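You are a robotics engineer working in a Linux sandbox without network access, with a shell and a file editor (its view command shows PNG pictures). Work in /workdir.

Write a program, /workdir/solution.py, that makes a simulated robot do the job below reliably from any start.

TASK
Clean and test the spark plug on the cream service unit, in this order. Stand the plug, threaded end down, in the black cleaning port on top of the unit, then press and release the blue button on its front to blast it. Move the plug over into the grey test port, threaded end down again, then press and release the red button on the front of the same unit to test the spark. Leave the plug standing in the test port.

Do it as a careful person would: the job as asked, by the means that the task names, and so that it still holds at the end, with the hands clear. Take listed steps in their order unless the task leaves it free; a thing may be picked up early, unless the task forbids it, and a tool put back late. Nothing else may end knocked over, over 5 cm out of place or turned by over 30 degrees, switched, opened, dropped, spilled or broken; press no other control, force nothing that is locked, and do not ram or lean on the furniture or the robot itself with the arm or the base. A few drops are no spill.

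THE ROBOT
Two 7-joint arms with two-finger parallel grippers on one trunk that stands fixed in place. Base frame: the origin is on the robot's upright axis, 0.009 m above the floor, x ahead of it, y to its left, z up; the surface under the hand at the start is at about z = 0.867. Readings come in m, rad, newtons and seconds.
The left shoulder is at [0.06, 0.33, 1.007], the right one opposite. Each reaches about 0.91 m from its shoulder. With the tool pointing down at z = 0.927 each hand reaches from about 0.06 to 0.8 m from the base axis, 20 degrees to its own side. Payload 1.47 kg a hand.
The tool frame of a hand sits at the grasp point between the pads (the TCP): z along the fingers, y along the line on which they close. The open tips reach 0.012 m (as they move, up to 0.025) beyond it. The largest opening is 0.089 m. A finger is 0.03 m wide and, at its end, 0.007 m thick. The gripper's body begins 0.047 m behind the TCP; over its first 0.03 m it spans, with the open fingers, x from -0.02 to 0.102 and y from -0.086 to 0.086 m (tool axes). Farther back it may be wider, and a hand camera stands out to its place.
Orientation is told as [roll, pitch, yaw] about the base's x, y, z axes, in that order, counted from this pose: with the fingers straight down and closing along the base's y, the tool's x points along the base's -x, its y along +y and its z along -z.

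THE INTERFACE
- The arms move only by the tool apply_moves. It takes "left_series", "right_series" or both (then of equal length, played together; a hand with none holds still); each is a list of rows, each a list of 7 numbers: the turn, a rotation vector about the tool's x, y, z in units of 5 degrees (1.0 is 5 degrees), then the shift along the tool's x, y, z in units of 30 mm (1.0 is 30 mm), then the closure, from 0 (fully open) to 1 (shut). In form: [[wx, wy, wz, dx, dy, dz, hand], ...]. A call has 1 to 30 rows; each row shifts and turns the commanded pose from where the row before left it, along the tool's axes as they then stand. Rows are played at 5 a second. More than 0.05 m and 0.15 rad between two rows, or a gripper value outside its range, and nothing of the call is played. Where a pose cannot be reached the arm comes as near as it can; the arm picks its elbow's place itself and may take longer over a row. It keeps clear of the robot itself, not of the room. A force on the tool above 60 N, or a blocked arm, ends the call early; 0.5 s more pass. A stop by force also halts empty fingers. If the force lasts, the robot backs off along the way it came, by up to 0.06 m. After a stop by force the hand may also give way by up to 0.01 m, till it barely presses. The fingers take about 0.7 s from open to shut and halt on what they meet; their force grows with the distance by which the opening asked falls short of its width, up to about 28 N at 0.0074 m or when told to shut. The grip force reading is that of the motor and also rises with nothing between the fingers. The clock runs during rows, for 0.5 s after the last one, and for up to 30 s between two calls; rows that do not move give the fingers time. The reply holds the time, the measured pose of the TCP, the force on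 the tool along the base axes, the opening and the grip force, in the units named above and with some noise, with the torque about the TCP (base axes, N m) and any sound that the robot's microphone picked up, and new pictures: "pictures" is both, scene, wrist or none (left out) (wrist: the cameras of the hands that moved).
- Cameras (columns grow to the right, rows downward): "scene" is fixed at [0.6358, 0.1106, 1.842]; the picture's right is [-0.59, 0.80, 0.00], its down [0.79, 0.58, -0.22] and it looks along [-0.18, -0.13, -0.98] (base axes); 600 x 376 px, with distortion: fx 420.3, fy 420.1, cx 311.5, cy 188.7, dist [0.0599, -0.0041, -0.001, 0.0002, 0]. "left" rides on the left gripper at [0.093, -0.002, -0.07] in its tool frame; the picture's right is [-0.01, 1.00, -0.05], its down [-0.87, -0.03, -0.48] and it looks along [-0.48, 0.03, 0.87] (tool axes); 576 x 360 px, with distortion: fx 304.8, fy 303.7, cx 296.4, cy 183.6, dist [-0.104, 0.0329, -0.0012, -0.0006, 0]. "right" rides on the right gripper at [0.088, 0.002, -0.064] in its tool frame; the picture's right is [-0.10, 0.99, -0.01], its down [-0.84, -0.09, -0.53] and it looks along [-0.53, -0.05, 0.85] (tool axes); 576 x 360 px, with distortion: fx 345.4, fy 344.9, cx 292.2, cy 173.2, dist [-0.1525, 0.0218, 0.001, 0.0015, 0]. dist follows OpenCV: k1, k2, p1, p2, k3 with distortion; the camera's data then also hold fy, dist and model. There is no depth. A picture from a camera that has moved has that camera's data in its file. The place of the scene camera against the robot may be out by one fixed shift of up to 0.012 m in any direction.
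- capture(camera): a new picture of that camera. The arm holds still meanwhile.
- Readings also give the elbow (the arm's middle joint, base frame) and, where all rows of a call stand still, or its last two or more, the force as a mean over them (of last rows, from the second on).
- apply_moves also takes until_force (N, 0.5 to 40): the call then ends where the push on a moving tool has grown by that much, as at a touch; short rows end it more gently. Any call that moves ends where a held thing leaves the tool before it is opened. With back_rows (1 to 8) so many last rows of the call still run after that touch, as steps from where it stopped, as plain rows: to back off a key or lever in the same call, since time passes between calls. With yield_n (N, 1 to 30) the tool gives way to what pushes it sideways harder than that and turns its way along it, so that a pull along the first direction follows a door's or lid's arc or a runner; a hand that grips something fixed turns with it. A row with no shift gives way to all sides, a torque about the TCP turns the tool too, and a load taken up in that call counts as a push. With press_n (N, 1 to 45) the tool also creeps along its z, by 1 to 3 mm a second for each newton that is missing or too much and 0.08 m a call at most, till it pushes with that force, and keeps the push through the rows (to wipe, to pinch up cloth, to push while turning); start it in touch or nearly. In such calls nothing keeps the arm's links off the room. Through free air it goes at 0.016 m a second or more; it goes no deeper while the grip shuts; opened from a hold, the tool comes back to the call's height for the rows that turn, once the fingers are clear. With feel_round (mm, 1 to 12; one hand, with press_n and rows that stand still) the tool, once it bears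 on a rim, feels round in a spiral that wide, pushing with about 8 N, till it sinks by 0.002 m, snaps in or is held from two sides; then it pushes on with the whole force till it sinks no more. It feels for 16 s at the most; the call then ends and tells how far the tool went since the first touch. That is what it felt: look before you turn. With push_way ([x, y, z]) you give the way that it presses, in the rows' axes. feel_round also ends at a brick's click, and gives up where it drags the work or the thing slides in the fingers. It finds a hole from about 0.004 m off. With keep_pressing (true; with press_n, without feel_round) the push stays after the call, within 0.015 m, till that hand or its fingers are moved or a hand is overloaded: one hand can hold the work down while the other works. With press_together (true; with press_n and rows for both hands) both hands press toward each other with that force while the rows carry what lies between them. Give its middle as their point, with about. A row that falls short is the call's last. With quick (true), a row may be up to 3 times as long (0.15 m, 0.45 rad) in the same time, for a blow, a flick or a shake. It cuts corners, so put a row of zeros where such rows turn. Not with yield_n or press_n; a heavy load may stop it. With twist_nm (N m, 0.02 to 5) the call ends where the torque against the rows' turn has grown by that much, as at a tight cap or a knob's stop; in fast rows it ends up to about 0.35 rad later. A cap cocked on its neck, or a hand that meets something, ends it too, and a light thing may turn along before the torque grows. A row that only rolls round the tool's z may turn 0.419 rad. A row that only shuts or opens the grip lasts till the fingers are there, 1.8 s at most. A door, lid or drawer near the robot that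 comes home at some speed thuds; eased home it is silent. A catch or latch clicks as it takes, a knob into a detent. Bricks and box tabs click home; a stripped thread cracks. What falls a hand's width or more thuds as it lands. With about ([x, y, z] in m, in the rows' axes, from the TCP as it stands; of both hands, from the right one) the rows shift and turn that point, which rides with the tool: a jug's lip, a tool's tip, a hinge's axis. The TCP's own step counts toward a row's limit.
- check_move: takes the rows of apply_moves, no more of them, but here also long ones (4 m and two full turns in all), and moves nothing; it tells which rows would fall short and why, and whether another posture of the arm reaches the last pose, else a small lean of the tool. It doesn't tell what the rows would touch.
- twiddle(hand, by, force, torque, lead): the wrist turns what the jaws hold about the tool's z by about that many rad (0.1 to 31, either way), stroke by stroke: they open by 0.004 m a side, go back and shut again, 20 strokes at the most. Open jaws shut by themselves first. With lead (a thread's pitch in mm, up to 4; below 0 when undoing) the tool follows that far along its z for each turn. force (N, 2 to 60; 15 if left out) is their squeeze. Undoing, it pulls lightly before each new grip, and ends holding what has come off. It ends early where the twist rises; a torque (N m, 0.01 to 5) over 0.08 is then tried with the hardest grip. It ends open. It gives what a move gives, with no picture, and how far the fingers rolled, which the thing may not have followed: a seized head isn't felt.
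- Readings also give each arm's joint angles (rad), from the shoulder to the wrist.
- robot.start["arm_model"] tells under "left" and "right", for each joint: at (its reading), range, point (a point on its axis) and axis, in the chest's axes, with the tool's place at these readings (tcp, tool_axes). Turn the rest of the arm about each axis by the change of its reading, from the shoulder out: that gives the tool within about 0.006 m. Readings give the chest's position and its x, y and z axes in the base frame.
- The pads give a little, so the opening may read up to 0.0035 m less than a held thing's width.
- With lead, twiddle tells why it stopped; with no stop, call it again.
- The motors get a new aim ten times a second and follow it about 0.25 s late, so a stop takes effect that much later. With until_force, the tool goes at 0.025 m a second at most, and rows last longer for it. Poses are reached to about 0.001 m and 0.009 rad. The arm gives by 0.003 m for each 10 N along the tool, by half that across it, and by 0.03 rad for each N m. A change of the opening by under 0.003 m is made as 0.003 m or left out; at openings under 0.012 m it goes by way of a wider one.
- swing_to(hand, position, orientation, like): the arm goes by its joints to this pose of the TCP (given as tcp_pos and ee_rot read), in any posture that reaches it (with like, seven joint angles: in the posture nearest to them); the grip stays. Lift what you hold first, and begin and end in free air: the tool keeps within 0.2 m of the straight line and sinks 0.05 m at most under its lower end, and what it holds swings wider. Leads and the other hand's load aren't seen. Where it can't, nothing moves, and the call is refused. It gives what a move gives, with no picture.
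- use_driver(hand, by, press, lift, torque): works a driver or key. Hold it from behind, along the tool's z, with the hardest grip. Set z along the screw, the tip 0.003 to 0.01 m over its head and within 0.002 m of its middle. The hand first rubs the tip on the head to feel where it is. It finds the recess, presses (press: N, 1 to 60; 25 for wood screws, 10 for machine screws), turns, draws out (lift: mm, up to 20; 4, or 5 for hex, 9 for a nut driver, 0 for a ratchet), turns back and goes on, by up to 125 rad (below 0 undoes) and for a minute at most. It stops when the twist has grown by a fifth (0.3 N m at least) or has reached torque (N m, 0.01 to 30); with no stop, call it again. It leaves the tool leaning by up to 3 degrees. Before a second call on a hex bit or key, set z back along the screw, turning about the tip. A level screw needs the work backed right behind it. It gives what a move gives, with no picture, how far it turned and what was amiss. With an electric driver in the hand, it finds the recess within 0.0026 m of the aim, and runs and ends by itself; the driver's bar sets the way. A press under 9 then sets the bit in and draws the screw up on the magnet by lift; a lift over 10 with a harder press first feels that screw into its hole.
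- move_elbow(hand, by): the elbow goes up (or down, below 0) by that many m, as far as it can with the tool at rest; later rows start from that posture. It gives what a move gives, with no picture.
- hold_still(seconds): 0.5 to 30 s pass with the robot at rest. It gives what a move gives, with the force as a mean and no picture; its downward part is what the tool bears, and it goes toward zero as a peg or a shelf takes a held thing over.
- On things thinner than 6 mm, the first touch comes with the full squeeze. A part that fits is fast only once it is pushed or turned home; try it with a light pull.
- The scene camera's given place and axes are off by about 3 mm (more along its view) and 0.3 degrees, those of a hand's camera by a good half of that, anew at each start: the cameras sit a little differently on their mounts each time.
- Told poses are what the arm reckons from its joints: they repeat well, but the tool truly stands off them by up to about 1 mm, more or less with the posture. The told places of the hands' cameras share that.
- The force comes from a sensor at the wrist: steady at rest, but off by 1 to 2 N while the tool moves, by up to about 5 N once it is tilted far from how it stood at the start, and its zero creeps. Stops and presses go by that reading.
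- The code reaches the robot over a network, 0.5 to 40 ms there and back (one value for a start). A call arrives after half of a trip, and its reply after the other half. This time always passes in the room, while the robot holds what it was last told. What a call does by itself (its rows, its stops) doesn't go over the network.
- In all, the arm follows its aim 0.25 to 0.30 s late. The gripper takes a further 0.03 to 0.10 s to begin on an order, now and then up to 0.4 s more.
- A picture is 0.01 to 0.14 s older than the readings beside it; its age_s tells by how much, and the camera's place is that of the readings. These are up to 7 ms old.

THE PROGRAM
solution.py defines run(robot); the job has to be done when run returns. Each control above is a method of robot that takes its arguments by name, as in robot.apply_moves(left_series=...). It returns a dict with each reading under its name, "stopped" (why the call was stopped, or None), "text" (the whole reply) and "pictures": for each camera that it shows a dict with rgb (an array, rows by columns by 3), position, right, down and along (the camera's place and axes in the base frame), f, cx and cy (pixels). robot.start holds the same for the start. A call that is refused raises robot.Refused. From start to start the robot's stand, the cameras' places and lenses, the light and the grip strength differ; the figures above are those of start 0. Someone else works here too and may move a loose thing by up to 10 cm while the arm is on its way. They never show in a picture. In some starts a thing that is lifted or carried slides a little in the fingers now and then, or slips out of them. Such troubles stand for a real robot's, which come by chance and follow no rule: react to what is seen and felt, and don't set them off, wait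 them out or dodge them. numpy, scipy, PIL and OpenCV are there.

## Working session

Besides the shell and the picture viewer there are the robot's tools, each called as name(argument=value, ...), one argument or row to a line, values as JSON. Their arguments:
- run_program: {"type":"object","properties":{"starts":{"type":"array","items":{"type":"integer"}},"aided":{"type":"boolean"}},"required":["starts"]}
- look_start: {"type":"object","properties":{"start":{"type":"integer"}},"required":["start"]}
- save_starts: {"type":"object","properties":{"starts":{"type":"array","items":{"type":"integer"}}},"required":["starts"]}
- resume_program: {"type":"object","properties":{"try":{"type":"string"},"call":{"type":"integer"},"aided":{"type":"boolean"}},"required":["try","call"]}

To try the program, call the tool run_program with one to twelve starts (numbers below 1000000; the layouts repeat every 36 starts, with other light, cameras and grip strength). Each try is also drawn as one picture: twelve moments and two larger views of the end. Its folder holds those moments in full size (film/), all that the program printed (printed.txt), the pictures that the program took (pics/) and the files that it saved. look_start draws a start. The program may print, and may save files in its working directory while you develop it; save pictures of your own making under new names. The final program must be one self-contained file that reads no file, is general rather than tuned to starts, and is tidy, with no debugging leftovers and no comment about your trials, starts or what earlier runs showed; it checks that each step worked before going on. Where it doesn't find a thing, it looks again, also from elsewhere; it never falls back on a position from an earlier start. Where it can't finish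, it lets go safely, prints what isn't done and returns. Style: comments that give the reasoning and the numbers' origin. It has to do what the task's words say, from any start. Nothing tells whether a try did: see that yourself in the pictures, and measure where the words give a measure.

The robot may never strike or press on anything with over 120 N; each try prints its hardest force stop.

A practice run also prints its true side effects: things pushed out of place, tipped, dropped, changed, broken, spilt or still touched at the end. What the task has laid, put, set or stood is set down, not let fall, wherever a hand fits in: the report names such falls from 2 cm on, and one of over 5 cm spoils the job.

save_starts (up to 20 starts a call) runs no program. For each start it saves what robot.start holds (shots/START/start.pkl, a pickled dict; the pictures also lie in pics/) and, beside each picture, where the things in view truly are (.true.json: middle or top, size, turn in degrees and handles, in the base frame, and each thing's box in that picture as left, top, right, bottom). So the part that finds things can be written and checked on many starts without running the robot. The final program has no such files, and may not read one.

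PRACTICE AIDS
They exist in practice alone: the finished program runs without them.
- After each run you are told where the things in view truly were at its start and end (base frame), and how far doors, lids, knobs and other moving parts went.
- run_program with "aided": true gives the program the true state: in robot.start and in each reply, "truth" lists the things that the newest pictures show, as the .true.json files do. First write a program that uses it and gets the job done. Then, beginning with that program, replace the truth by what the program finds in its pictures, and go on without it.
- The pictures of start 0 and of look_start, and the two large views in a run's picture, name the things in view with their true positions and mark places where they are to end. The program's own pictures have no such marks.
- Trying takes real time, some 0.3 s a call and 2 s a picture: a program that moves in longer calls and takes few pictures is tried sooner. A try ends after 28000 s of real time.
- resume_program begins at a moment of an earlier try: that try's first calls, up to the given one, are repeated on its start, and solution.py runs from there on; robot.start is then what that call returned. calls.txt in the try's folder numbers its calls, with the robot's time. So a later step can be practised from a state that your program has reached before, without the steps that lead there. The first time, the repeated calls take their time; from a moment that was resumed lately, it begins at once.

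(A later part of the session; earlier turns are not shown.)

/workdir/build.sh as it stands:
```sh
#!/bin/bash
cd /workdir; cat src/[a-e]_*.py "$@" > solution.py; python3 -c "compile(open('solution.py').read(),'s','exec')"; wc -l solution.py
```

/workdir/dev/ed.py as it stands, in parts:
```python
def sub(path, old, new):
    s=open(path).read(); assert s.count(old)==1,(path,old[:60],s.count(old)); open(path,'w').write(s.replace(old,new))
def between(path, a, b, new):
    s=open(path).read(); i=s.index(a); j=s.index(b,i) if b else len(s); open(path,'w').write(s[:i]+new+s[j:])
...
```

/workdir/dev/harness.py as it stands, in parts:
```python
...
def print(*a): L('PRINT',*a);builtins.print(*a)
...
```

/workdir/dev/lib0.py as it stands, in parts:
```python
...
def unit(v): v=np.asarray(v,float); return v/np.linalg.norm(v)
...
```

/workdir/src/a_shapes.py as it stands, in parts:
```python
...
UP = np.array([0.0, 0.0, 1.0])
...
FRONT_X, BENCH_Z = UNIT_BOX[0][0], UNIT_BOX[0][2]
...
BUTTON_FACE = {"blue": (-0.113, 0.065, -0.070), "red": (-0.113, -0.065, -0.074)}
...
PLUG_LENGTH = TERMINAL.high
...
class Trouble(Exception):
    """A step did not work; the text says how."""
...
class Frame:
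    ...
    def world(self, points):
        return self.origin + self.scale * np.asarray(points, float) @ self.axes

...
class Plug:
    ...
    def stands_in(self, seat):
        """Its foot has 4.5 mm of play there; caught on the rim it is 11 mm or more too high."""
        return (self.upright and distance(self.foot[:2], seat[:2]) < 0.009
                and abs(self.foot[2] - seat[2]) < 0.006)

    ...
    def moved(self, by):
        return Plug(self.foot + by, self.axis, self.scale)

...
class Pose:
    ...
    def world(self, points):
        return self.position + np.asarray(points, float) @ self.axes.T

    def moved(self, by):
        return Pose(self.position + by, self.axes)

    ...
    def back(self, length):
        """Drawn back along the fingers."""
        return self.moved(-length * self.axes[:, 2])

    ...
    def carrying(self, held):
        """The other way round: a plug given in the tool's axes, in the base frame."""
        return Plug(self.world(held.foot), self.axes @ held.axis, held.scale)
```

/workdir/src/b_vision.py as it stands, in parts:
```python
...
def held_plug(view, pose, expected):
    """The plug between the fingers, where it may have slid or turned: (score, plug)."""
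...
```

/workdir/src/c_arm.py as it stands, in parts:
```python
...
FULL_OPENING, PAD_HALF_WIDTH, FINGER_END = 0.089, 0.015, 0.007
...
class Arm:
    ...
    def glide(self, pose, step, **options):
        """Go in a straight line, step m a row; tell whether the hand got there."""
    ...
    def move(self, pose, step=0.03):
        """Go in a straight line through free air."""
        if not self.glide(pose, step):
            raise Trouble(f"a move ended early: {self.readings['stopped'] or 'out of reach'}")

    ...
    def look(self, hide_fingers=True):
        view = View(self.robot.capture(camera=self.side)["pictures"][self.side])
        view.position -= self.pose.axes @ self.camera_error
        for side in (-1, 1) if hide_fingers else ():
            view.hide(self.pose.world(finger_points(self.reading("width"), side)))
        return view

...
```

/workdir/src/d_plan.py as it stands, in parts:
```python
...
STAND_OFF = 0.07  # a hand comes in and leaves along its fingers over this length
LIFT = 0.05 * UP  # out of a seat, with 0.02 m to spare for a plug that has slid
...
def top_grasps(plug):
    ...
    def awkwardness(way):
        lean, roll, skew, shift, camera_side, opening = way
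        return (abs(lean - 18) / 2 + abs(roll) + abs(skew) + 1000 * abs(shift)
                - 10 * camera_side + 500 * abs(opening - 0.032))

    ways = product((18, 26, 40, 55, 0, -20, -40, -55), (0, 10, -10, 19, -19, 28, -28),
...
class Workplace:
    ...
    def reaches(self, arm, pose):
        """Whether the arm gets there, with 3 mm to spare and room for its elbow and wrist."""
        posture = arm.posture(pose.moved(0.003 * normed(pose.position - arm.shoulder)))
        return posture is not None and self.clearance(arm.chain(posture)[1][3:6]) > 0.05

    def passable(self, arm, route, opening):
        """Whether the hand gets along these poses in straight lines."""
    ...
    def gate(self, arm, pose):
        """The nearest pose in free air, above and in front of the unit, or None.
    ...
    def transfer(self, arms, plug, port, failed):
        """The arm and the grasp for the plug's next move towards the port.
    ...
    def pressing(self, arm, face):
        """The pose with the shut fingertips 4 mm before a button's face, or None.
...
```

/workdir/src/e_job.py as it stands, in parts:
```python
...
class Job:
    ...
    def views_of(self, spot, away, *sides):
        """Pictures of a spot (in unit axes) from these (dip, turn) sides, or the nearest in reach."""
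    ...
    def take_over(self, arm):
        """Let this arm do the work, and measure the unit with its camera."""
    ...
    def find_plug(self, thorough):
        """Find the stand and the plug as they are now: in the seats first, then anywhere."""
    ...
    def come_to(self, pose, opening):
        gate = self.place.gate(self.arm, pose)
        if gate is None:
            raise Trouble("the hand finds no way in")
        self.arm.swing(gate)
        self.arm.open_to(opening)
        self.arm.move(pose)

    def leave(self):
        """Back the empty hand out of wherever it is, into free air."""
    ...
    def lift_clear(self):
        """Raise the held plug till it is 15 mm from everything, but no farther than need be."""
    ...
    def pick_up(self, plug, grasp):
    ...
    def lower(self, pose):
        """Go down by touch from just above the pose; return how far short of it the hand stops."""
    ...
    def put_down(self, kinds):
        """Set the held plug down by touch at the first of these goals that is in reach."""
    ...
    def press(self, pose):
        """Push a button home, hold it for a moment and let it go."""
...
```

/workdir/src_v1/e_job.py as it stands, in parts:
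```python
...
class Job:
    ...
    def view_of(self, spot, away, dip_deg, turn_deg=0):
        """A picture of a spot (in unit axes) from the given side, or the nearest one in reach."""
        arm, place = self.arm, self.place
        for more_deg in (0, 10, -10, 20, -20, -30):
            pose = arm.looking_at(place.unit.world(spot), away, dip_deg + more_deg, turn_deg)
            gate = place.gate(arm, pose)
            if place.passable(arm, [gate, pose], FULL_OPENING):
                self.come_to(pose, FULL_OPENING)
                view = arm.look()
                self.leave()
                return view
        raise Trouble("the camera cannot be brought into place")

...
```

```bash
cd /workdir && cat src/e_*.py; cat dev/harness.py
```

```text
# ----------------------------------------------------------------------- job --
STEPS = (("cleaning", "blue"), ("test", "red"))
# Shares of an outline. Stray edges make up 0.4 of one at most, so near a half
# proves the thing; less will do where it is expected and partly hidden.
GLIMPSED, SEEN, UNMISTAKABLE = 0.33, 0.47, 0.62


class Job:
    def __init__(self, robot):
        self.robot = robot
        self.arms = [Arm(robot, side) for side in ("left", "right")]
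        # Each hand rests in front of its shoulder, as high as it starts.
        self.rest = {arm: Pose([0.36, 1.2 * arm.shoulder[1], arm.aim.position[2]], pointing(0, 1.2))
                     for arm in self.arms}
        self.arm = None  # the one at work
        self.place = None  # as that arm's camera sees it: each camera has its own small error
        self.held = None  # the plug in the tool's axes while it is held
        self.grip_width = None
        self.balked = 0  # how often it would not go into a seat with this grip
        self.set_down = False  # whether it got to where it is by hand, and not by falling
        self.failed_grasps = []

    @property
    def holding(self):
        return self.held is not None and self.arm.gripping

    @property
    def firm(self):
        """Whether the held plug has more than its terminal between the pads."""
        return self.arm.reading("width") > 2 * self.held.scale * INSULATOR.top_radius

    # Looking
    def overhead(self):
        return View(self.robot.capture(camera="scene")["pictures"]["scene"])

    def wide_views(self):
        """From overhead, then with the arms out of the way, then with the hands' cameras."""
        yield self.overhead()
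        for arm in self.arms:
            arm.swing(self.rest[arm])
        yield self.overhead()
        for arm in self.arms:
            for yaw in (0, 0.6, -0.6):
                arm.swing(Pose(self.rest[arm].position + [0.1, 0, 0.15], pointing(yaw, 0.4)))
                yield arm.look()
            arm.swing(self.rest[arm])

    def find_unit(self):
        for view in self.wide_views():
            match, unit = rough_unit(view)
            if match > 0.55:  # more than a plain light box would correlate
                self.place = Workplace(unit)
                self.arms.sort(key=lambda arm: distance(arm.shoulder, unit.origin))
                return
        raise Trouble("the service unit is not to be seen")

    def views_of(self, spot, away, *sides):
        """Pictures of a spot (in unit axes) from these (dip, turn) sides, or the nearest in reach."""
        arm, place, views = self.arm, self.place, []
        for dip_deg, turn_deg in sides:
            for more_deg in (0, 10, -10, 20, -20, -30):
                pose = arm.looking_at(place.unit.world(spot), away, dip_deg + more_deg, turn_deg)
                if place.passable(arm, [place.gate(arm, pose), pose], FULL_OPENING):
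                    self.come_to(pose, FULL_OPENING)
                    views.append(arm.look())
                    self.leave()
                    break
        return views

    def overviews(self):
        """The unit and the bench before it, from two sides."""
        views = self.views_of([FRONT_X, 0, -0.03], 0.38, (58, 14), (58, -14))
        if not views:
            raise Trouble("the camera cannot be brought into place")
        return views

    def take_over(self, arm):
        """Let this arm do the work, and measure the unit with its camera."""
        for other in self.arms:
            if other is not arm:
                other.swing(self.rest[other])
        self.arm, doubt = arm, [0.02, 0.02, 0.02, 0.05, 0.02]
        self.views_of([FRONT_X, 0, -0.03], 0.38, (58, 0))  # the light bench is then behind the fingers
        arm.check_camera()
        views = self.overviews()
        _, unit = nearer_unit(views[0], self.place.unit)
        _, unit = fit(unit_outline, unit, views[:1], doubt, (6, 3, 2))
        # With the hand turned as it will be at the ports, the camera's error is
        # the same for the plug as for the port and drops out.
        views += self.views_of([0, 0, SEAT_DEPTH], 0.24, (52, 0))
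        score, unit = fit(unit_outline, unit, views, doubt, (8, 4, 2))
        if score < SEEN:
            self.arm = None
            raise Trouble("the unit's ports are not clearly seen")
        self.place = Workplace(unit, self.place.stand)

    def find_stand(self, views):
        unit = self.place.unit
        _, stand = best(rough_stand(view, unit) for view in views)
        score, stand = fit(stand_outline, stand, views, [0.005, 0.005, 0.001, 0.05, 0])
        self.place = Workplace(unit, stand if score > SEEN else None)

    def searching_views(self):
        """The unit's top and the bench round it from several sides, and from overhead."""
        views = self.views_of([0, 0, 0], 0.30, (65, 0))
        for x, y in ((-0.14, 0.12), (-0.14, -0.12), (-0.29, 0)):
            views += self.views_of([x, y, BENCH_Z], 0.38, (80, 0))
        self.arm.swing(self.rest[self.arm])
        # The overhead camera's place is out by up to 0.015 m; the unit shows by how much.
        overhead, unit, ticks = self.overhead(), self.place.unit, np.arange(-0.02, 0.0201, 0.001)
        _, seen = best_shift(unit_outline, unit, [overhead], lattice(ticks, ticks, [0]))
        overhead.position -= seen.origin - unit.origin
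        return views + [overhead]

    def closer_look(self, guess):
        """Check and measure a guess at the plug from all round it: (score, plug)."""
        grip, found = guess.at(GRIP_HEIGHT), []
        views = self.views_of(self.place.unit.local(grip), 0.27,
                              (70, 45), (55, 0), (70, -45), (90, 0))
        if len(views) > 1:
            rods = white_rods(views, grip + 0.004 * lattice(*[range(-8, 9)] * 3), guess.scale, 1)
            found = [loose_plug(views, rod) for rod in (guess, *rods)]
        return best([(0, guess), *(pair for pair in found if self.place.admits(pair[1]))])

    def find_plug(self, thorough):
        """Find the stand and the plug as they are now: in the seats first, then anywhere."""
        views, scale = self.overviews(), self.place.unit.scale
        self.find_stand(views)
        score, plug = best(seated_plug(views, seat, scale) for seat in self.place.seats)
        if score > SEEN and not thorough:
            return plug
        views += self.searching_views()
        self.find_stand(views)
        rods = white_rods(views, self.place.resting_spots(), scale, 8)
        guesses = [loose_plug(views, rod) for rod in (plug, *rods)]
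        found = []
        for _, guess in sorted(guesses, key=lambda pair: -pair[0])[:3]:
            found.append(self.closer_look(guess))
            score, plug = best(found)
            if score > UNMISTAKABLE:
                break
        if score < SEEN:
            raise Trouble("the plug is not to be seen")
        return plug

    # Moving
    def come_to(self, pose, opening):
        gate = self.place.gate(self.arm, pose)
        if gate is None:
            raise Trouble("the hand finds no way in")
        self.arm.swing(gate)
        self.arm.open_to(opening)
        self.arm.move(pose)

    def leave(self):
        """Back the empty hand out of wherever it is, into free air."""
        arm = self.arm
        if arm.aim.position[2] < self.place.unit.world(PLUG_LENGTH * UP)[2] + PAD_HALF_WIDTH:
            arm.glide(arm.aim.back(STAND_OFF), 0.02)
        gate = self.place.gate(arm, arm.aim)
        if gate is None:
            raise Trouble("the hand finds no way back into free air")
        if not arm.glide(gate, 0.03):
            arm.swing(gate)

    def lift_clear(self):
        """Raise the held plug till it is 15 mm from everything, but no farther than need be."""
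        plug = self.arm.aim.carrying(self.held)
        points = np.linspace(plug.foot, plug.at(PLUG_LENGTH))
        for rise in np.arange(0, 0.08, 0.005):
            if self.place.clearance(points + rise * UP) > 0.015:
                break
        self.arm.glide(self.arm.aim.moved(rise * UP), 0.015)

    # Handling
    def pick_up(self, plug, grasp):
        arm, pose, views = self.arm, grasp.pose, []
        self.failed_grasps.append(pose)  # till it has worked
        self.come_to(pose.back(STAND_OFF), grasp.opening)
        for next_stop in (0.03, 0.012):  # look twice on the way in: the plug may have been moved
            views.append(arm.look())
            score, seen = refitted_plug(views, plug)
            if score < (SEEN if plug.upright else GLIMPSED):
                raise Trouble("the plug is not where it was seen")
            if plug.upright:  # a lying one has been measured better, from all round
                pose, plug = pose.moved(seen.at(GRIP_HEIGHT) - plug.at(GRIP_HEIGHT)), seen
            if arm.touch(pose.back(next_stop), 4, 0.005):
                raise Trouble("the fingers met something on the way to the plug")
        if arm.touch(pose, 3, 0.0015) and distance(arm.pose.position, pose.position) > 0.004:
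            raise Trouble("the fingers met something beside the plug")
        if grasp.snug:  # the tips feel for the ground, and get nearer to it when almost shut
            for opening in (grasp.opening, grasp.snug):
                arm.open_to(opening)
                arm.touch(pose.back(-0.008), 3, 0.0015)
                arm.move(arm.pose.back(0.0005))
        arm.open_to(0)
        self.grip_width = arm.reading("width")
        if not 0.008 < self.grip_width < 0.023:  # from the insulator to the hexagon
            arm.open_to(grasp.opening)
            raise Trouble("the fingers missed the plug")
        self.held, self.set_down = gripped(arm.pose, plug), False
        self.balked, self.failed_grasps = 0, []
        arm.move(arm.aim.moved(LIFT), 0.015)

    def check_grip(self):
        """The insulator tapers, so a narrower grip tells how far the plug has slid."""
        if not self.holding:
            raise Trouble("the plug slipped out of the fingers")
        held, narrowed = self.held, self.grip_width - self.arm.reading("width")
        if narrowed > 0.0008:  # the reading wavers by up to 0.6 mm
            # As it is still held, its terminal has not passed the pads' edge.
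            slide = min(narrowed / TAPER, held.scale * (TERMINAL.low - GRIP_HEIGHT) + 0.01)
            self.held = held.moved(-slide * held.axis)
            self.grip_width = self.arm.reading("width")
            raise Trouble("the plug slid in the fingers")

    def setting(self, kinds):
        for kind in kinds:
            pose = self.place.setting(self.arm, self.held, self.arm.aim, kind)
            if pose:
                return kind, pose
        raise Trouble("there is nowhere to put the plug")

    def carry(self, pose):
        arm = self.arm
        for stop in self.place.carrying_route(arm, arm.aim, pose)[1:]:
            if arm.aim.angle_to(stop) > 0.6:
                arm.swing(stop)
            else:
                arm.move(stop, 0.02)
            self.check_grip()

    def lower(self, pose):
        """Go down by touch from just above the pose; return how far short of it the hand stops."""
        arm = self.arm
        arm.move(pose.moved(0.85 * LIFT), 0.005)
        if not arm.touch(pose.moved(-0.015 * UP), 3, 0.003):
            raise Trouble("the plug came down on nothing")
        self.check_grip()
        return arm.pose.position[2] - pose.position[2]

    def insert(self, kind):
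        """Lower the plug into the seat under it. On a rim its thread stops 30 mm short, its hexagon 11."""
        arm = self.arm
        score, plug = held_plug(arm.look(hide_fingers=False), arm.pose, arm.pose.carrying(self.held))
        if score > GLIMPSED:
            self.held = arm.pose.taking(plug)
        _, pose = self.setting([kind])
        # A turn between the pads that the camera misses puts the thread ahead or
        # behind. It has 4.5 mm of play to each side, so steps of 6 mm find the bore.
        ahead = np.cross(UP, pose.axes[:, 1])
        if all(self.lower(pose.moved(way * ahead)) > 0.02 for way in (0, 0.006, -0.006, 0.012, -0.012)):
            self.balked += 1
            raise Trouble("the thread does not find the bore")
        # Pushing would fold a plug that hangs by its terminal; that one is taken anew.
        if arm.pose.position[2] - pose.position[2] > 0.005 and self.firm:
            arm.feel_round(5)

    def put_down(self, kinds):
        """Set the held plug down by touch at the first of these goals that is in reach."""
        self.check_grip()
        kind, pose = self.setting(kinds if self.firm else ["below", *kinds])
        self.carry(pose.moved(LIFT))
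        if kind == "bench":
            self.lower(pose)
        else:
            self.insert(kind)
        self.set_down, self.held = self.holding, None
        self.arm.open_to(0.035)
        self.leave()

    def press(self, pose):
        """Push a button home, hold it for a moment and let it go."""
        arm, unit = self.arm, self.place.unit
        self.come_to(pose.back(STAND_OFF), 0)
        arm.move(pose.back(0.025))
        arm.touch(pose, 4, 0.004)  # brushing the stand, it presses from where it has got to
        ready, arm.sounds = arm.aim, ""
        idle, unloaded = display_text(arm.look(), unit), arm.reading("ft_force")
        limit = 42  # the stiffest of controls
        # 4 mm to the button, 5 mm of travel, and the rest for errors and the arm's give.
        for way in np.arange(0.0015, 0.021, 0.0015):
            arm.glide(ready.moved(way * unit.axes[0]), 0.002)
            push = (unloaded - arm.reading("ft_force")) @ unit.axes[0]
            if push > limit:
                break
            if "click" in arm.sounds:  # at two thirds of its travel; at the end the push shoots up
                limit = min(limit, push + 6)
        working = display_text(arm.look(), unit)
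        clicked = "click" in arm.sounds
        arm.move(ready)
        after = display_text(arm.look(), unit)
        self.leave()
        if not clicked and likeness(idle, working) > likeness(idle, after) - 0.1:
            raise Trouble("the button did not click and the display did not change")

    def treat(self, port, button):
        """Get the plug into the port and press the button; act each time on what is seen."""
        pressed, misses = False, 0
        for _ in range(20):  # four rounds do when nothing goes wrong
            try:
                if self.arm is None:
                    self.take_over(self.arms[0])
                if self.holding:
                    self.put_down([port, "stand", "bench"] if self.balked < 2 else ["bench"])
                    continue
                self.held, plug = None, self.find_plug(thorough=len(self.failed_grasps) > 1)
                arms = sorted(self.arms, key=lambda arm: arm is not self.arm)
                if not (self.set_down and plug.stands_in(self.place.ports[port])):
                    pressed = False
                    arm, grasp = self.place.transfer(arms, plug, port, self.failed_grasps)
                    if arm is self.arm:
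                        self.pick_up(plug, grasp)
                    else:
                        self.take_over(arm)
                elif pressed:
                    return
                else:
                    pose = self.place.pressing(self.arm, BUTTON_FACE[button])
                    if pose is None:
                        self.take_over(arms[1])
                        continue
                    misses += 1
                    self.press(pose.moved((0.004, 0, -0.004)[misses % 3] * UP))
                    pressed = True
            except (Trouble, self.robot.Refused) as trouble:
                print(f"Trying again: {trouble}.")
                if self.holding:
                    self.lift_clear()
                elif self.arm:
                    self.leave()
        raise Trouble("too many tries have failed")

    def let_go(self):
        """Leave the plug, if it is still held, in the stand or on the bench."""
        for kind in ("stand", "bench"):
            if self.holding:
                try:
                    self.put_down([kind])
                except (Trouble, self.robot.Refused):
                    self.arm.glide(self.arm.aim.moved(LIFT), 0.02)
        if self.holding:  # then on whatever is below
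            self.arm.glide(self.arm.aim.moved(-0.35 * UP), 0.004, until_force=4)
            self.arm.open_to(0.035)
            self.arm.glide(self.arm.aim.moved(2 * LIFT), 0.02)


def run(robot):
    job, steps = Job(robot), list(STEPS)
    try:
        job.find_unit()
        while steps:
            job.treat(*steps[0])
            del steps[0]
        print("The plug is cleaned and tested, and stands in the test port.")
    except (Trouble, robot.Refused) as trouble:
        job.let_go()
        print(f"Stopped: {trouble}.")
        for port, button in steps:
            print(f"Not done: the {button} button pressed with the plug in the {port} port.")


# ======== development harness (not part of the final program) ========
import pickle,time,traceback,builtins
np.set_printoptions(precision=1,suppress=True,linewidth=200)
_log=open('log.txt','w')
def L(*a): builtins.print(*a,file=_log,flush=True)
def print(*a): L('PRINT',*a);builtins.print(*a)
class Spy:
    def __init__(s,r): s.r=r;s.start=r.start;s.Refused=r.Refused;s.last=dict(r.start);s.shots=[];s.T={};s.hook=None
    def __getattr__(s,n):
        def f(**kw):
            try: rep=getattr(s.r,n)(**kw)
            except s.r.Refused as e: L('REFUSED',n,e);raise
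            s.last.update(rep)
            tag='/'.join(x.name for x in traceback.extract_stack()[:-1] if x.name in TAGS)
            if n=='capture':
                t=rep.get('truth');c=kw['camera']
                if isinstance(t,dict): t=t.get('things',t)
                for x in t or []: s.T[x['name']]=x
                s.shots.append(dict(tag=tag,cam=c,pic=rep['pictures'][c],truth=t,state={k:v for k,v in s.last.items() if k not in('pictures','truth')}));L(' pic',len(s.shots)-1,c,tag)
            else:
                h=kw.get('hand') or ('left' if 'left_series' in kw else 'right')
                L(' ',n[:5],h[0],tag,'t%.1f'%rep['clock'],np.array(rep[h+'_tcp_pos'])*1000,'F',np.array(rep[h+'_ft_force']),'w%.1f'%(rep[h+'_width']*1000),'q',np.array(rep[h+'_joint angles']),rep.get('heard',''),[l for l in rep['text'].split('\n') if not l.startswith(('left','right','chest','clock','heard'))] or '')
            return rep
        return f
TAGS={'take_over','find_plug','searching_views','pick_up','put_down','carry','press','leave','touch','feel_round','find_unit','let_go','closer_look'}
def _show(x):
    if isinstance(x,Plug): return 'Plug mid %s axis %s'%(x.middle*1000,x.axis*100)
    if isinstance(x,Frame): return 'Frame %s %.1f %.3f'%(x.origin*1000,np.degrees(x.yaw),x.scale)
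    if isinstance(x,Pose): return 'Pose %s z %s x %s'%(x.position*1000,x.axes[:,2]*100,x.axes[:,0]*100)
    if isinstance(x,Arm): return x.side
    if isinstance(x,tuple): return ' '.join(map(_show,x))
    return '%.3f'%x if isinstance(x,(float,np.floating)) else str(x)
def _wrap(f,n):
    def g(*a,**k):
        t=time.process_time();r=f(*a,**k);o=''
        if n=='fit' and a[0] is plug_outline: return r
        tp=SPY.T.get('used spark plug')
        if tp and isinstance(r,tuple) and isinstance(r[1],Plug): o='err %s tilt %s'%((r[1].middle-tp['centre'])*1000,tp['tilt'])
        if n!='seated_plug' or r[0]>0.36: L(n.upper(),_show(r),o,'%.1fs'%(time.process_time()-t))
        return r
    return g
for _n in ('rough_unit','nearer_unit','fit','seated_plug','refitted_plug','held_plug','likeness'): globals()[_n]=_wrap(globals()[_n],_n)
for _c,_n in ((Workplace,'transfer'),(Workplace,'pressing'),(Job,'setting'),(Job,'closer_look'),(Job,'lower')): setattr(_c,_n,_wrap(getattr(_c,_n),_n))
_run=run
def run(robot):
    global SPY
    SPY=Spy(robot)
    try: _run(SPY)
    except BaseException: L(traceback.format_exc());raise
    finally: pickle.dump(SPY.shots,open('shots.pkl','wb'))
```

```bash
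cd /workdir && ls runs | tail -20 && tail -30 runs/017_start12/log.txt | cut -c1-260; cat dev/sum.sh
```

```text
010_start1
010_start13
010_start14
010_start21
010_start3
010_start7
010_start9
011_start5
012_start13
012_start5
013_start3
014_start7
015_start3
016_start3
017_start0
017_start12
017_start17
017_start4
017_start5
017_start9
 pic 132 right find_plug/closer_look
  apply r find_plug/closer_look/leave t1010.5 [528.  -55.3 990. ] F [-0.9  0.6 -0.6] w89.0 q [ 0.3  0.1  0.2  2.6 -0.  -0.8 -0. ]  
  apply r find_plug/closer_look/leave t1011.8 [ 527.9  -55.8 1081.5] F [-0.8  0.8 -0.6] w89.0 q [ 0.3 -0.2  0.2  2.6 -0.2 -0.5  0.2]  
  swing r find_plug/closer_look t1014.9 [ 596.5   63.5 1074.2] F [-0.3  2.1 -0.5] w89.0 q [ 1.2  0.3 -0.4  1.6 -0.9  0.9  1.5]  
  apply r find_plug/closer_look t1016.0 [596.9  62.9 992. ] F [-0.3  2.  -0.4] w89.0 q [ 1.2  0.4 -0.4  1.7 -1.   0.8  1.7]  
 pic 133 right find_plug/closer_look
  apply r find_plug/closer_look/leave t1017.4 [ 541.7   76.7 1033.3] F [-0.4  2.  -0.2] w89.0 q [ 1.3  0.3 -0.4  1.8 -1.   0.9  1.7]  
  apply r find_plug/closer_look/leave t1018.5 [ 541.6   77.1 1074.4] F [-0.3  2.  -0.6] w89.0 q [ 1.3  0.3 -0.4  1.7 -0.9  1.   1.6]  
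  swing r find_plug/closer_look t1021.1 [ 623.     3.2 1073. ] F [-0.9  0.4  0.1] w89.0 q [ 0.6  0.2 -0.   1.7  0.   0.6 -0. ]  
  apply r find_plug/closer_look t1022.4 [ 657.7   23.5 1014.1] F [-0.7  0.   0.2] w89.0 q [ 0.6  0.4 -0.   1.7  0.   0.5 -0. ]  
 pic 134 right find_plug/closer_look
  apply r find_plug/closer_look/leave t1023.9 [ 623.9    3.6 1072.8] F [-0.8  0.1  0. ] w89.0 q [ 0.6  0.2 -0.   1.7  0.   0.6 -0. ]  
CLOSER_LOOK 0.617 Plug mid [688.1  60.2 850.5] axis [-15.2 -98.6   6.3] err [-0.9  1.2  0.5] tilt 90 3.3s
  swing r find_plug/closer_look t1029.3 [ 495.2 -225.8 1097.8] F [-0.7  1.4 -0.6] w89.0 q [ 0.3 -0.5 -0.1  2.9 -0.  -0.7 -0. ]  
  apply r find_plug/closer_look t1031.1 [ 495.3 -225.8  941.1] F [-0.6  1.7 -0.6] w89.0 q [ 0.3  0.3 -0.1  2.9 -0.  -1.5  0. ]  
 pic 135 right find_plug/closer_look
  apply r find_plug/closer_look/leave t1032.5 [ 428.3 -242.7  955.7] F [-0.5  1.7 -0.5] w89.0 q [ 0.3  0.2 -0.1  3.1 -0.  -1.6  0. ]  
  apply r find_plug/closer_look/leave t1033.6 [ 420.3 -245.1  960.6] F [-0.2  1.7 -0.7] w89.0 q [ 0.3  0.2 -0.1  3.2 -0.1 -1.6  0. ]  
REFUSED swing_to it found no way there; nothing moved
REFUSED swing_to it found no way there; nothing moved
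  apply r find_plug/closer_look/leave t1036.7 [ 406.3 -247.6  969.7] F [-0.4  2.4 -0.8] w89.0 q [ 1.9  1.9 -2.   3.1 -0.8 -1.4  1.9]  
PRINT Trying again: a move ended early: out of reach.
  apply r leave t1037.7 [ 388.7 -248.   975.8] F [-0.3  2.2 -0.9] w89.0 q [ 1.8  2.1 -2.1  3.2 -0.9 -1.5  2. ]  
  apply r leave t1038.7 [ 383.8 -248.9  981.8] F [-0.4  2.4 -0.8] w89.0 q [ 1.8  2.  -2.2  3.2 -1.  -1.5  2. ]  
REFUSED swing_to it found no way there; nothing moved
REFUSED swing_to it found no way there; nothing moved
  apply r leave t1039.7 [ 377.6 -250.7  985.7] F [-0.3  2.4 -0.8] w89.0 q [ 1.8  2.  -2.3  3.1 -1.3 -1.5  2.2]  
PRINT Stopped: a move ended early: out of reach.
PRINT Not done: the blue button pressed with the plug in the cleaning port.
PRINT Not done: the red button pressed with the plug in the test port.
#!/bin/bash
grep -E '^(FAKE|CLOSER|TRANSFER|PRINT|LOWER|REFUSED|SWEEP)' $1/log.txt | sed -E 's/ +/ /g; s/Plug mid/m/; s/Trying again: //; s/; the commanded.*//; s/ it found.*//' | cut -c1-135 | head -${2:-14}
```

```bash
cd /workdir && dev/sum.sh runs/017_start4 400 | cut -c1-220 | head -90
```

```text
TRANSFER left Pose [502. 46.6 907.6] z [ 79.2 -50.6 -34.2] x [ 28.8 -18.4 94. ] 0.055 None 0.5s
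FAKE DROP 0.5530438344156027
PRINT the plug slipped out of the fingers.
CLOSER_LOOK 0.692 m [526.9 150.2 848.6] axis [-72.6 68.5 6.1] err [-0.1 -0.8 -0.4] tilt 90 3.9s
TRANSFER left Pose [500.2 169.1 877. ] z [ 38.6 -15. -91. ] x [-61.9 68.9 -37.6] 0.021 0.014 7.4s
LOWER 0.009 0.0s
TRANSFER left Pose [ 676.8 131.7 1006.3] z [ 78.1 -24.7 -57.4] x [ 54.7 -17.3 81.9] 0.055 None 0.6s
FAKE DROP 0.5855408458331448
PRINT the plug slipped out of the fingers.
CLOSER_LOOK 0 m [ 675.1 -150.2 863.2] axis [ 45.6 -46. -76.2] err [ -16.9 -458.2 15.2] tilt 93 3.0s
CLOSER_LOOK 0 m [501.8 59.5 869.4] axis [-19.4 -35.3 -91.5] err [-190.2 -248.5 21.4] tilt 93 3.2s
CLOSER_LOOK 0.403 m [ 666.1 -144.7 870.1] axis [-8.5 -5.5 99.5] err [ -25.9 -452.7 22.1] tilt 93 4.3s
PRINT the plug is not to be seen.
CLOSER_LOOK 0 m [ 674.1 -150.3 864.2] axis [-46.3 36.7 80.7] err [ -17.9 -458.3 16.2] tilt 93 3.5s
CLOSER_LOOK 0 m [490.4 96.6 875.3] axis [-13. -28.6 -94.9] err [-201.6 -211.4 27.3] tilt 93 3.9s
CLOSER_LOOK 0 m [ 652.4 -132.5 929.1] axis [ 56.7 -34.1 -75. ] err [ -39.6 -440.5 81.1] tilt 93 3.8s
PRINT the plug is not to be seen.
CLOSER_LOOK 0 m [499.3 58.4 873.2] axis [ 5.3 -19.8 -97.9] err [-192.7 -249.6 25.2] tilt 93 3.5s
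CLOSER_LOOK 0 m [ 675.6 -150.7 862.9] axis [ 46.3 -46.4 -75.5] err [ -16.4 -458.7 14.9] tilt 93 3.2s
CLOSER_LOOK 0.440 m [ 668.1 -145.9 865.5] axis [-12.4 -1.1 99.2] err [ -23.9 -453.9 17.5] tilt 93 3.2s
PRINT the plug is not to be seen.
CLOSER_LOOK 0.262 m [ 652.2 -132. 928.9] axis [ 43.3 -20.3 -87.8] err [ -39.8 -440. 80.9] tilt 93 4.1s
CLOSER_LOOK 0 m [498.8 58.3 874.9] axis [ 4.5 -19. -98.1] err [-193.2 -249.7 26.9] tilt 93 3.9s
CLOSER_LOOK 0.420 m [ 668.5 -144.9 864.6] axis [-15.7 0.8 98.8] err [ -23.5 -452.9 16.6] tilt 93 3.6s
PRINT the plug is not to be seen.
CLOSER_LOOK 0 m [489.3 97.9 891.7] axis [ -1.5 -4.4 -99.9] err [-202.7 -210.1 43.7] tilt 93 4.0s
CLOSER_LOOK 0.391 m [ 666.8 -145.7 871. ] axis [-9.3 -2.9 99.5] err [ -25.2 -453.7 23. ] tilt 93 3.7s
CLOSER_LOOK 0 m [500. 58.5 873.1] axis [ 7.9 -18.5 -97.9] err [-192. -249.5 25.1] tilt 93 4.3s
PRINT the plug is not to be seen.
CLOSER_LOOK 0.361 m [ 666.2 -144.5 865.4] axis [-7.3 -4.5 99.6] err [ -25.8 -452.5 17.4] tilt 93 4.3s
CLOSER_LOOK 0 m [499. 57.9 872.2] axis [ 5. -19.8 -97.9] err [-193. -250.1 24.2] tilt 93 4.3s
CLOSER_LOOK 0 m [ 675.1 -150.1 863.6] axis [ 45.8 -46.9 -75.6] err [ -16.9 -458.1 15.6] tilt 93 2.9s
PRINT the plug is not to be seen.
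CLOSER_LOOK 0.427 m [ 667.4 -146. 865.9] axis [-11.6 0.8 99.3] err [ -24.6 -454. 17.9] tilt 93 3.5s
CLOSER_LOOK 0 m [ 674. -149.1 865.2] axis [ 45.9 -46.2 -75.9] err [ -18. -457.1 17.2] tilt 93 3.2s
CLOSER_LOOK 0 m [505.6 58.4 863. ] axis [-59.1 -7.7 80.3] err [-186.4 -249.6 15. ] tilt 93 3.4s
PRINT the plug is not to be seen.
CLOSER_LOOK 0.412 m [ 667.9 -146.2 868.2] axis [-13. -0.6 99.2] err [ -24.1 -454.2 20.2] tilt 93 3.2s
CLOSER_LOOK 0 m [505.4 58.2 863.3] axis [-58.8 -7.3 80.6] err [-186.6 -249.8 15.3] tilt 93 3.7s
CLOSER_LOOK 0 m [ 674.2 -148.6 865.5] axis [ 46.1 -46.5 -75.6] err [ -17.8 -456.6 17.5] tilt 93 3.6s
PRINT the plug is not to be seen.
CLOSER_LOOK 0.425 m [ 668.5 -146.7 864.3] axis [-13.4 3.6 99. ] err [ -23.5 -454.7 16.3] tilt 93 4.0s
CLOSER_LOOK 0 m [487.2 98. 892.9] axis [ 2.7 -3. -99.9] err [-204.8 -210. 44.9] tilt 93 4.5s
CLOSER_LOOK 0 m [ 674.3 -149.2 866.3] axis [ 46.7 -46.1 -75.5] err [ -17.7 -457.2 18.3] tilt 93 3.4s
PRINT the plug is not to be seen.
CLOSER_LOOK 0.430 m [ 666.7 -146.3 869.9] axis [-9.8 -1.8 99.5] err [ -25.3 -454.3 21.9] tilt 93 4.4s
CLOSER_LOOK 0 m [ 674.6 -150.2 863.6] axis [ 44.2 -47.8 -75.9] err [ -17.4 -458.2 15.6] tilt 93 2.7s
CLOSER_LOOK 0 m [490.4 97.9 879.2] axis [ 53.4 14.8 -83.3] err [-201.6 -210.1 31.2] tilt 93 3.6s
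PRINT the plug is not to be seen.
CLOSER_LOOK 0 m [489.6 98.4 890.9] axis [ -1.4 -3.3 -99.9] err [-202.4 -209.6 42.9] tilt 93 4.5s
CLOSER_LOOK 0 m [ 673.7 -148.9 865.1] axis [ 44. -45.4 -77.5] err [ -18.3 -456.9 17.1] tilt 93 3.5s
CLOSER_LOOK 0 m [586.9 124.7 874.4] axis [-21.7 -12.5 96.8] err [-105.1 -183.3 26.4] tilt 93 3.7s
PRINT the plug is not to be seen.
CLOSER_LOOK 0 m [ 673.6 -148.9 863.9] axis [ 43.9 -44.4 -78.1] err [ -18.4 -456.9 15.9] tilt 93 2.7s
CLOSER_LOOK 0.431 m [ 667.7 -145.4 868.2] axis [-10.9 -4.9 99.3] err [ -24.3 -453.4 20.2] tilt 93 3.7s
CLOSER_LOOK 0 m [490. 98.1 881.1] axis [ 53. 13.5 -83.7] err [-202. -209.9 33.1] tilt 93 4.3s
PRINT the plug is not to be seen.
CLOSER_LOOK 0 m [498.2 58.2 873.2] axis [ 5.4 -20.5 -97.7] err [-193.8 -249.8 25.2] tilt 93 3.1s
CLOSER_LOOK 0.357 m [ 665.2 -145.6 874. ] axis [ -2.1 -2.2 100. ] err [ -26.8 -453.6 26. ] tilt 93 4.1s
CLOSER_LOOK 0 m [489.7 98. 880.2] axis [ 52.6 14.5 -83.8] err [-202.3 -210. 32.2] tilt 93 3.7s
PRINT the plug is not to be seen.
CLOSER_LOOK 0.412 m [ 665.9 -144.9 869.9] axis [-7.7 -5.5 99.5] err [ -26.1 -452.9 21.9] tilt 93 3.9s
CLOSER_LOOK 0 m [ 674.5 -150.2 863.3] axis [ 44.3 -47.4 -76.1] err [ -17.5 -458.2 15.3] tilt 93 3.2s
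CLOSER_LOOK 0 m [490.7 98. 879.1] axis [ 53.1 14. -83.6] err [-201.3 -210. 31.1] tilt 93 3.9s
PRINT the plug is not to be seen.
PRINT Stopped: too many tries have failed.
PRINT Not done: the blue button pressed with the plug in the cleaning port.
PRINT Not done: the red button pressed with the plug in the test port.
```

```bash
cd /workdir && grep -n -B12 -A32 'LOWER 0.009' runs/017_start4/log.txt | cut -c1-250; python3 - <<'E'
import re,glob,numpy as np
for f in sorted(glob.glob('runs/010_*/log.txt')):
    q=[[float(x) for x in m.split()] for m in re.findall(r' q \[([^\]]*)\]',open(f).read())]
    if q: print(f,np.array(q).max(0),np.array(q).min(0))
E
```

```text
103-  apply l pick_up t150.6 [502.6 168.2 871.4] F [ 0.1 -0.1  0.3] w13.6 q [ 0.3 -0.   0.1  2.6  0.1  0.2  2.6]  
104-  apply l pick_up t151.8 [502.6 168.2 871.3] F [0.  0.1 0.2] w9.6 q [ 0.3 -0.   0.1  2.6  0.1  0.2  2.6]  
105-  apply l pick_up t153.2 [501.9 168.3 922.2] F [-0.1  0.1 -0.5] w9.6 q [ 0.3 -0.2  0.1  2.5  0.1  0.4  2.6]  
106-SETTING cleaning Pose [ 665.9  136.7 1012. ] z [ 85.6 -27.3 -43.9] x [ 41.9 -13.3  89.8]  0.0s
107-  apply l put_down/carry/carry t155.4 [ 502.6  168.  1077. ] F [ 0.   0.3 -0.8] w9.6 q [ 0.2 -0.3  0.1  2.2  0.1  0.8  2.6]  
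108-  swing l put_down/carry/carry t159.4 [ 513.4  185.7 1071.8] F [ 0.5 -0.1 -0.1] w8.8 q [ 0.3 -0.4 -0.   2.8 -0.  -0.3  0. ]  
109-  apply l put_down/carry/carry t161.8 [ 666.   137.3 1062.1] F [ 0.3 -0.1 -0.3] w8.8 q [ 0.3  0.1  0.   2.3 -0.  -0.3  0. ]  
110- pic 25 left put_down
111-HELD_PLUG 0.441 Plug mid [ 686.1  130.8 1038.7] axis [  0.1   0.1 100. ] err [-0.9  0.8  7.7] tilt 5 0.7s
112-SETTING cleaning Pose [ 665.9  136.7 1004. ] z [ 85.6 -27.3 -43.9] x [ 41.9 -13.3  89.8]  0.0s
113-  apply l put_down t163.9 [ 666.   137.  1046.4] F [ 0.3 -0.2  0. ] w8.8 q [ 0.3  0.1  0.   2.3 -0.  -0.4  0. ]  
114-  apply l put_down/touch t167.3 [ 666.7  136.7 1013.3] F [0.6 0.  1.1] w8.8 q [ 0.3  0.2  0.   2.3 -0.  -0.5  0. ]  ["stopped in row 14 (left hand): the force on the tool changed by as much as was asked; the commanded pose now lies on the row's l
115:LOWER 0.009  0.0s
116-  apply l put_down/feel_round t176.9 [ 669.   142.3 1010. ] F [-0.1  0.   0.8] w0.0 q [ 0.3  0.2  0.   2.3 -0.1 -0.5  0. ]  ['the left tool went since the first touch: [0.0031, 0.0054, -0.0033]', 'stopped in row 3 (left hand): the held thing left
117-  apply l put_down t178.3 [ 669.   142.2 1009.9] F [0.4 0.  0.2] w34.8 q [ 0.3  0.2  0.   2.3 -0.1 -0.5  0. ]  
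118-  apply l put_down/leave t179.7 [ 609.1  162.  1040.2] F [0.5 0.  0.1] w34.8 q [ 0.2 -0.   0.   2.5 -0.1 -0.5  0.1]  
119-  apply l put_down/leave t181.2 [ 513.9  191.5 1071.5] F [0.7 0.  0.2] w34.8 q [ 0.3 -0.5 -0.   2.8 -0.2 -0.3  0.1]  
120-  swing l find_plug t182.8 [ 414.2   97.1 1131.2] F [0.1 0.1 0.2] w34.8 q [ 0.3 -0.8  0.3  2.7 -0.4  0.3  0.8]  
121-  apply l find_plug t184.1 [ 415.    97.8 1131. ] F [0.5 0.  0.1] w88.8 q [ 0.3 -0.8  0.3  2.7 -0.4  0.3  0.8]  
122- pic 26 left find_plug
123-  swing l find_plug t186.7 [ 454.4  180.  1131.5] F [ 0.3 -0.2  0.5] w88.8 q [ 0.6 -0.8 -0.3  2.7  0.4  0.3 -0.7]  
124- pic 27 left find_plug
125-FIT 0.970 Frame [502.2  60.8 876.4] 14.2 0.933  0.1s
126-SEATED_PLUG 0.631 Plug mid [690.7 128.6 980.2] axis [ 3.1 -5.4 99.8] err [-0.3 -0.4 -1.8] tilt 14 0.4s
127-TRANSFER left Pose [ 676.8  131.7 1006.3] z [ 78.1 -24.7 -57.4] x [ 54.7 -17.3  81.9] 0.055 None  0.6s
128-  swing l pick_up t191.3 [ 507.8  185.3 1071.3] F [0.1 0.  0.2] w88.8 q [ 0.3 -0.5  0.   2.7  0.  -0.  -0. ]  
129-  apply l pick_up t192.7 [ 507.7  185.3 1072.3] F [ 0.3 -0.1  0.1] w54.8 q [ 0.3 -0.5  0.   2.7  0.  -0.  -0. ]  
130-  apply l pick_up t194.5 [ 622.3  149.1 1045.9] F [0.3 0.2 0.5] w54.8 q [ 0.2 -0.   0.1  2.4 -0.  -0.1  0. ]  
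131- pic 28 left pick_up
132-REFITTED_PLUG 0.690 Plug mid [690.5 128.9 979.4] axis [ 8.8 -2.7 99.6] err [-0.5 -0.1 -2.6] tilt 14 0.2s
133-  apply l pick_up/touch t197.1 [ 653.7  139.8 1022.4] F [ 0.1 -0.1  0. ] w54.8 q [ 0.3  0.1  0.   2.3  0.  -0.2 -0. ]  
134- pic 29 left pick_up
135-REFITTED_PLUG 0.728 Plug mid [690.4 128.7 979.4] axis [11.6 -3.3 99.3] err [-0.6 -0.3 -2.6] tilt 14 0.3s
136-  apply l pick_up/touch t198.9 [ 668.2  135.  1011.5] F [ 0.3 -0.1  0.3] w54.8 q [ 0.3  0.2  0.   2.2  0.  -0.2 -0. ]  
137-  apply l pick_up/touch t201.1 [ 677.4  131.6 1005.3] F [0.4 0.1 0.4] w54.8 q [ 0.3  0.2  0.   2.2  0.  -0.2 -0. ]  
138-  apply l pick_up t202.4 [ 677.7  132.6 1005.5] F [0.5 1.2 1. ] w10.4 q [ 0.3  0.2 -0.   2.2  0.  -0.2 -0. ]  
139-  apply l pick_up t203.8 [ 676.5  132.2 1054.8] F [ 0.2 -0.1 -0.2] w10.4 q [ 0.3  0.1 -0.   2.1  0.  -0.1 -0. ]  
140-SETTING cleaning Pose [ 670.4  135.3 1005. ] z [ 84.1 -26.8 -47.1] x [ 44.9 -14.3  88.2]  0.0s
141-  apply l put_down/carry t204.6 [ 675.2  134.  1054.5] F [ 0.2 -0.1 -0.2] w10.4 q [ 0.3  0.1  0.   2.1  0.  -0.1 -0. ]  
142-FAKE DROP 0.5855408458331448
143-  apply l put_down/carry t205.6 [ 648.   147.3 1052.5] F [0.1 0.  0.5] w20.4 q [ 0.2  0.   0.1  2.3  0.1 -0.1 -0.1] thud 
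144-  apply l put_down/carry t206.8 [ 648.   147.2 1052.6] F [ 0.3 -0.1  0.3] w0.0 q [ 0.2  0.   0.1  2.3  0.1 -0.1 -0.1]  
145-  apply l put_down/carry/carry t207.8 [ 670.3  135.1 1053.7] F [ 0.6 -0.2 -0.1] w0.0 q [ 0.3  0.1  0.1  2.2  0.1 -0.3 -0.1]  
146-PRINT Trying again: the plug slipped out of the fingers.
147-  apply l leave t209.8 [ 517.8  184.  1070.7] F [0.8 0.  0.4] w0.0 q [ 0.3 -0.4  0.   2.8 -0.1 -0.3  0.1]  
runs/010_start1/log.txt [0.7 1.  0.2 2.4 0.9 1.5 2.3] [-0.2 -0.7 -0.2  0.6 -0.9 -0.6 -1.1]
runs/010_start13/log.txt [0.7 0.6 0.4 2.9 0.4 1.6 2.8] [-0.2 -0.8 -0.4  0.9 -0.8 -1.  -0.8]
runs/010_start14/log.txt [0.7 0.9 0.4 2.3 0.8 1.6 0.9] [-0.2 -0.6 -0.2  0.7 -0.8 -0.7 -1.2]
runs/010_start21/log.txt [1.  0.6 0.5 2.7 0.6 1.4 2.8] [-0.2 -0.8 -0.6  1.6 -0.7 -1.  -0.9]
runs/010_start3/log.txt [0.9 0.7 0.4 2.7 0.6 1.5 2.7] [-0.2 -0.8 -0.4  1.6 -0.7 -1.  -0.9]
runs/010_start7/log.txt [0.8 0.5 0.3 2.9 0.4 1.6 2.9] [-0.2 -0.8 -0.3  1.7 -0.7 -1.1 -0.8]
runs/010_start9/log.txt [-0.2  0.5  0.2  2.8  0.5  1.6  2.2] [-0.6 -0.7 -0.2  1.4 -0.5 -0.7 -1.4]
```

```bash
cd /workdir && cat dev/ed.py && python3 - <<'E'
exec(open('dev/ed.py').read())
sub(E,'''        """Pictures of a spot (in unit axes) from these (dip, turn) sides, or the nearest in reach."""
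''','''        """Pictures of a spot (in unit axes) from these (dip, turn) sides, or near them."""
''')
sub(E,'''                if place.passable(arm, [place.gate(arm, pose), pose], FULL_OPENING):
                    self.come_to(pose, FULL_OPENING)
                    views.append(arm.look())
                    self.leave()
                    break
''','''                gate = place.gate(arm, pose)
                if place.passable(arm, [gate, pose], FULL_OPENING):
                    self.come_to(pose, FULL_OPENING)
                    views.append(arm.look())
                    arm.move(gate)
                    break
''')
sub(E,'''        self.views_of([FRONT_X, 0, -0.03], 0.38, (58, 0))  # the light bench is then behind the fingers
''','''        self.views_of([FRONT_X, 0, -0.03], 0.38, (58, 0))  # puts the light bench behind the fingers
''')
sub(E,'''        arm = self.arm
        if arm.aim.position[2] < self.place.unit.world(PLUG_LENGTH * UP)[2] + PAD_HALF_WIDTH:
            arm.glide(arm.aim.back(STAND_OFF), 0.02)
''','''        arm, behind = self.arm, self.arm.aim.back(STAND_OFF)
        low = arm.aim.position[2] < self.place.unit.world(PLUG_LENGTH * UP)[2] + PAD_HALF_WIDTH
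        if low and self.place.reaches(arm, behind):
            arm.glide(behind, 0.02)
''')
sub(E,'''        """Lower the plug into the seat under it. On a rim its thread stops 30 mm short, its hexagon 11."""
        arm = self.arm
        score, plug = held_plug(arm.look(hide_fingers=False), arm.pose, arm.pose.carrying(self.held))
''','''        """Lower the plug into the seat under it.

        On the rim, its thread would stop it 30 mm short and its hexagon 11 mm.
        """
        arm, view = self.arm, self.arm.look(hide_fingers=False)
        score, plug = held_plug(view, arm.pose, arm.pose.carrying(self.held))
''')
sub(E,'''        ahead = np.cross(UP, pose.axes[:, 1])
        if all(self.lower(pose.moved(way * ahead)) > 0.02 for way in (0, 0.006, -0.006, 0.012, -0.012)):
''','''        ahead = 0.006 * np.cross(UP, pose.axes[:, 1])
        if all(self.lower(pose.moved(steps * ahead)) > 0.02 for steps in (0, 1, -1, 2, -2)):
''')
sub(E,'self.set_down, self.held = self.holding, None','self.set_down, self.held = True, None')
between(E,'    def treat(self, port, button):','    def let_go(self):','''    def advance(self, port, button):
        """See how things stand and do what is next; tell whether the step is complete."""
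        if self.arm is None:
            self.take_over(self.arms[0])
        if self.holding:
            self.put_down([port, "stand", "bench"] if self.balked < 2 else ["bench"])
            return False
        self.held, plug = None, self.find_plug(thorough=len(self.failed_grasps) > 1)
        arms = sorted(self.arms, key=lambda arm: arm is not self.arm)
        if not (self.set_down and plug.stands_in(self.place.ports[port])):
            self.pressed = None
            arm, grasp = self.place.transfer(arms, plug, port, self.failed_grasps)
            if arm is self.arm:
                self.pick_up(plug, grasp)
            else:
                self.take_over(arm)
            return False
        if self.pressed == button:  # the plug has been seen in its port before and after
            return True
        pose = self.place.pressing(self.arm, BUTTON_FACE[button])
        if pose is None:
            self.take_over(arms[1])
        else:
            self.press(pose)
            self.pressed = button
        return False

    def retreat(self):
        """Get the hand out from among the things after a setback."""
        if self.holding:
            self.lift_clear()
        elif self.arm:
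            try:
                self.leave()
            except Trouble:
                self.arm.glide(self.arm.aim.moved(2 * LIFT), 0.02)

    def treat(self, port, button):
        """Get the plug into the port and press the button."""
        setbacks = 0
        for _ in range(30):  # four rounds do when nothing goes wrong
            try:
                if self.advance(port, button):
                    return
                setbacks = 0
            except (Trouble, self.robot.Refused) as trouble:
                self.retreat()
                setbacks += 1
                if setbacks == 6:
                    raise
                print(f"Trying again: {trouble}.")
        raise Trouble("too many tries have failed")

''')
sub(E,'''        self.failed_grasps = []

    @property
    def holding''','''        self.failed_grasps = []
        self.missed_presses = 0
        self.pressed = None  # the button that has worked since the plug was last moved

    @property
    def holding''')
sub(E,'''        arm, unit = self.arm, self.place.unit
        self.come_to(pose.back(STAND_OFF), 0)
''','''        arm, unit = self.arm, self.place.unit
        pose = pose.moved((0, -0.004, 0.004)[self.missed_presses % 3] * UP)
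        self.come_to(pose.back(STAND_OFF), 0)
''')
sub(E,'''            raise Trouble("the button did not click and the display did not change")
''','''            self.missed_presses += 1
            raise Trouble("the button did not click and the display did not change")
''')
sub(D,'''        return (abs(lean - 18) / 2 + abs(roll) + abs(skew) + 1000 * abs(shift)
                - 10 * camera_side + 500 * abs(opening - 0.032))
''','''        fitting = 0.032 if abs(roll) < 15 else 0.021  # rolled, a wide hand cannot reach deep
        return (abs(lean - 18) / 2 + abs(roll) + abs(skew) + 1000 * abs(shift)
                - 10 * camera_side + 500 * abs(opening - fitting))
''')
E
grep -n "def treat" -A6 src/e_job.py | head; grep -c "def let_go" src/e_job.py; ./build.sh dev/harness.py; awk 'length>100{print FILENAME": "FNR": "length}' src/*.py
```

```text
def sub(path, old, new):
    s=open(path).read(); assert s.count(old)==1,(path,old[:60],s.count(old)); open(path,'w').write(s.replace(old,new))
def between(path, a, b, new):
    s=open(path).read(); i=s.index(a); j=s.index(b,i) if b else len(s); open(path,'w').write(s[:i]+new+s[j:])
A,B,C,D,E=['src/'+n for n in ('a_shapes.py','b_vision.py','c_arm.py','d_plan.py','e_job.py')]
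345:    def treat(self, port, button):
346-        """Get the plug into the port and press the button."""
347-        setbacks = 0
348-        for _ in range(30):  # four rounds do when nothing goes wrong
349-            try:
350-                if self.advance(port, button):
351-                    return
1
1489 solution.py
src/b_vision.py: 119: 101
src/c_arm.py: 53: 102
src/d_plan.py: 162: 101
```

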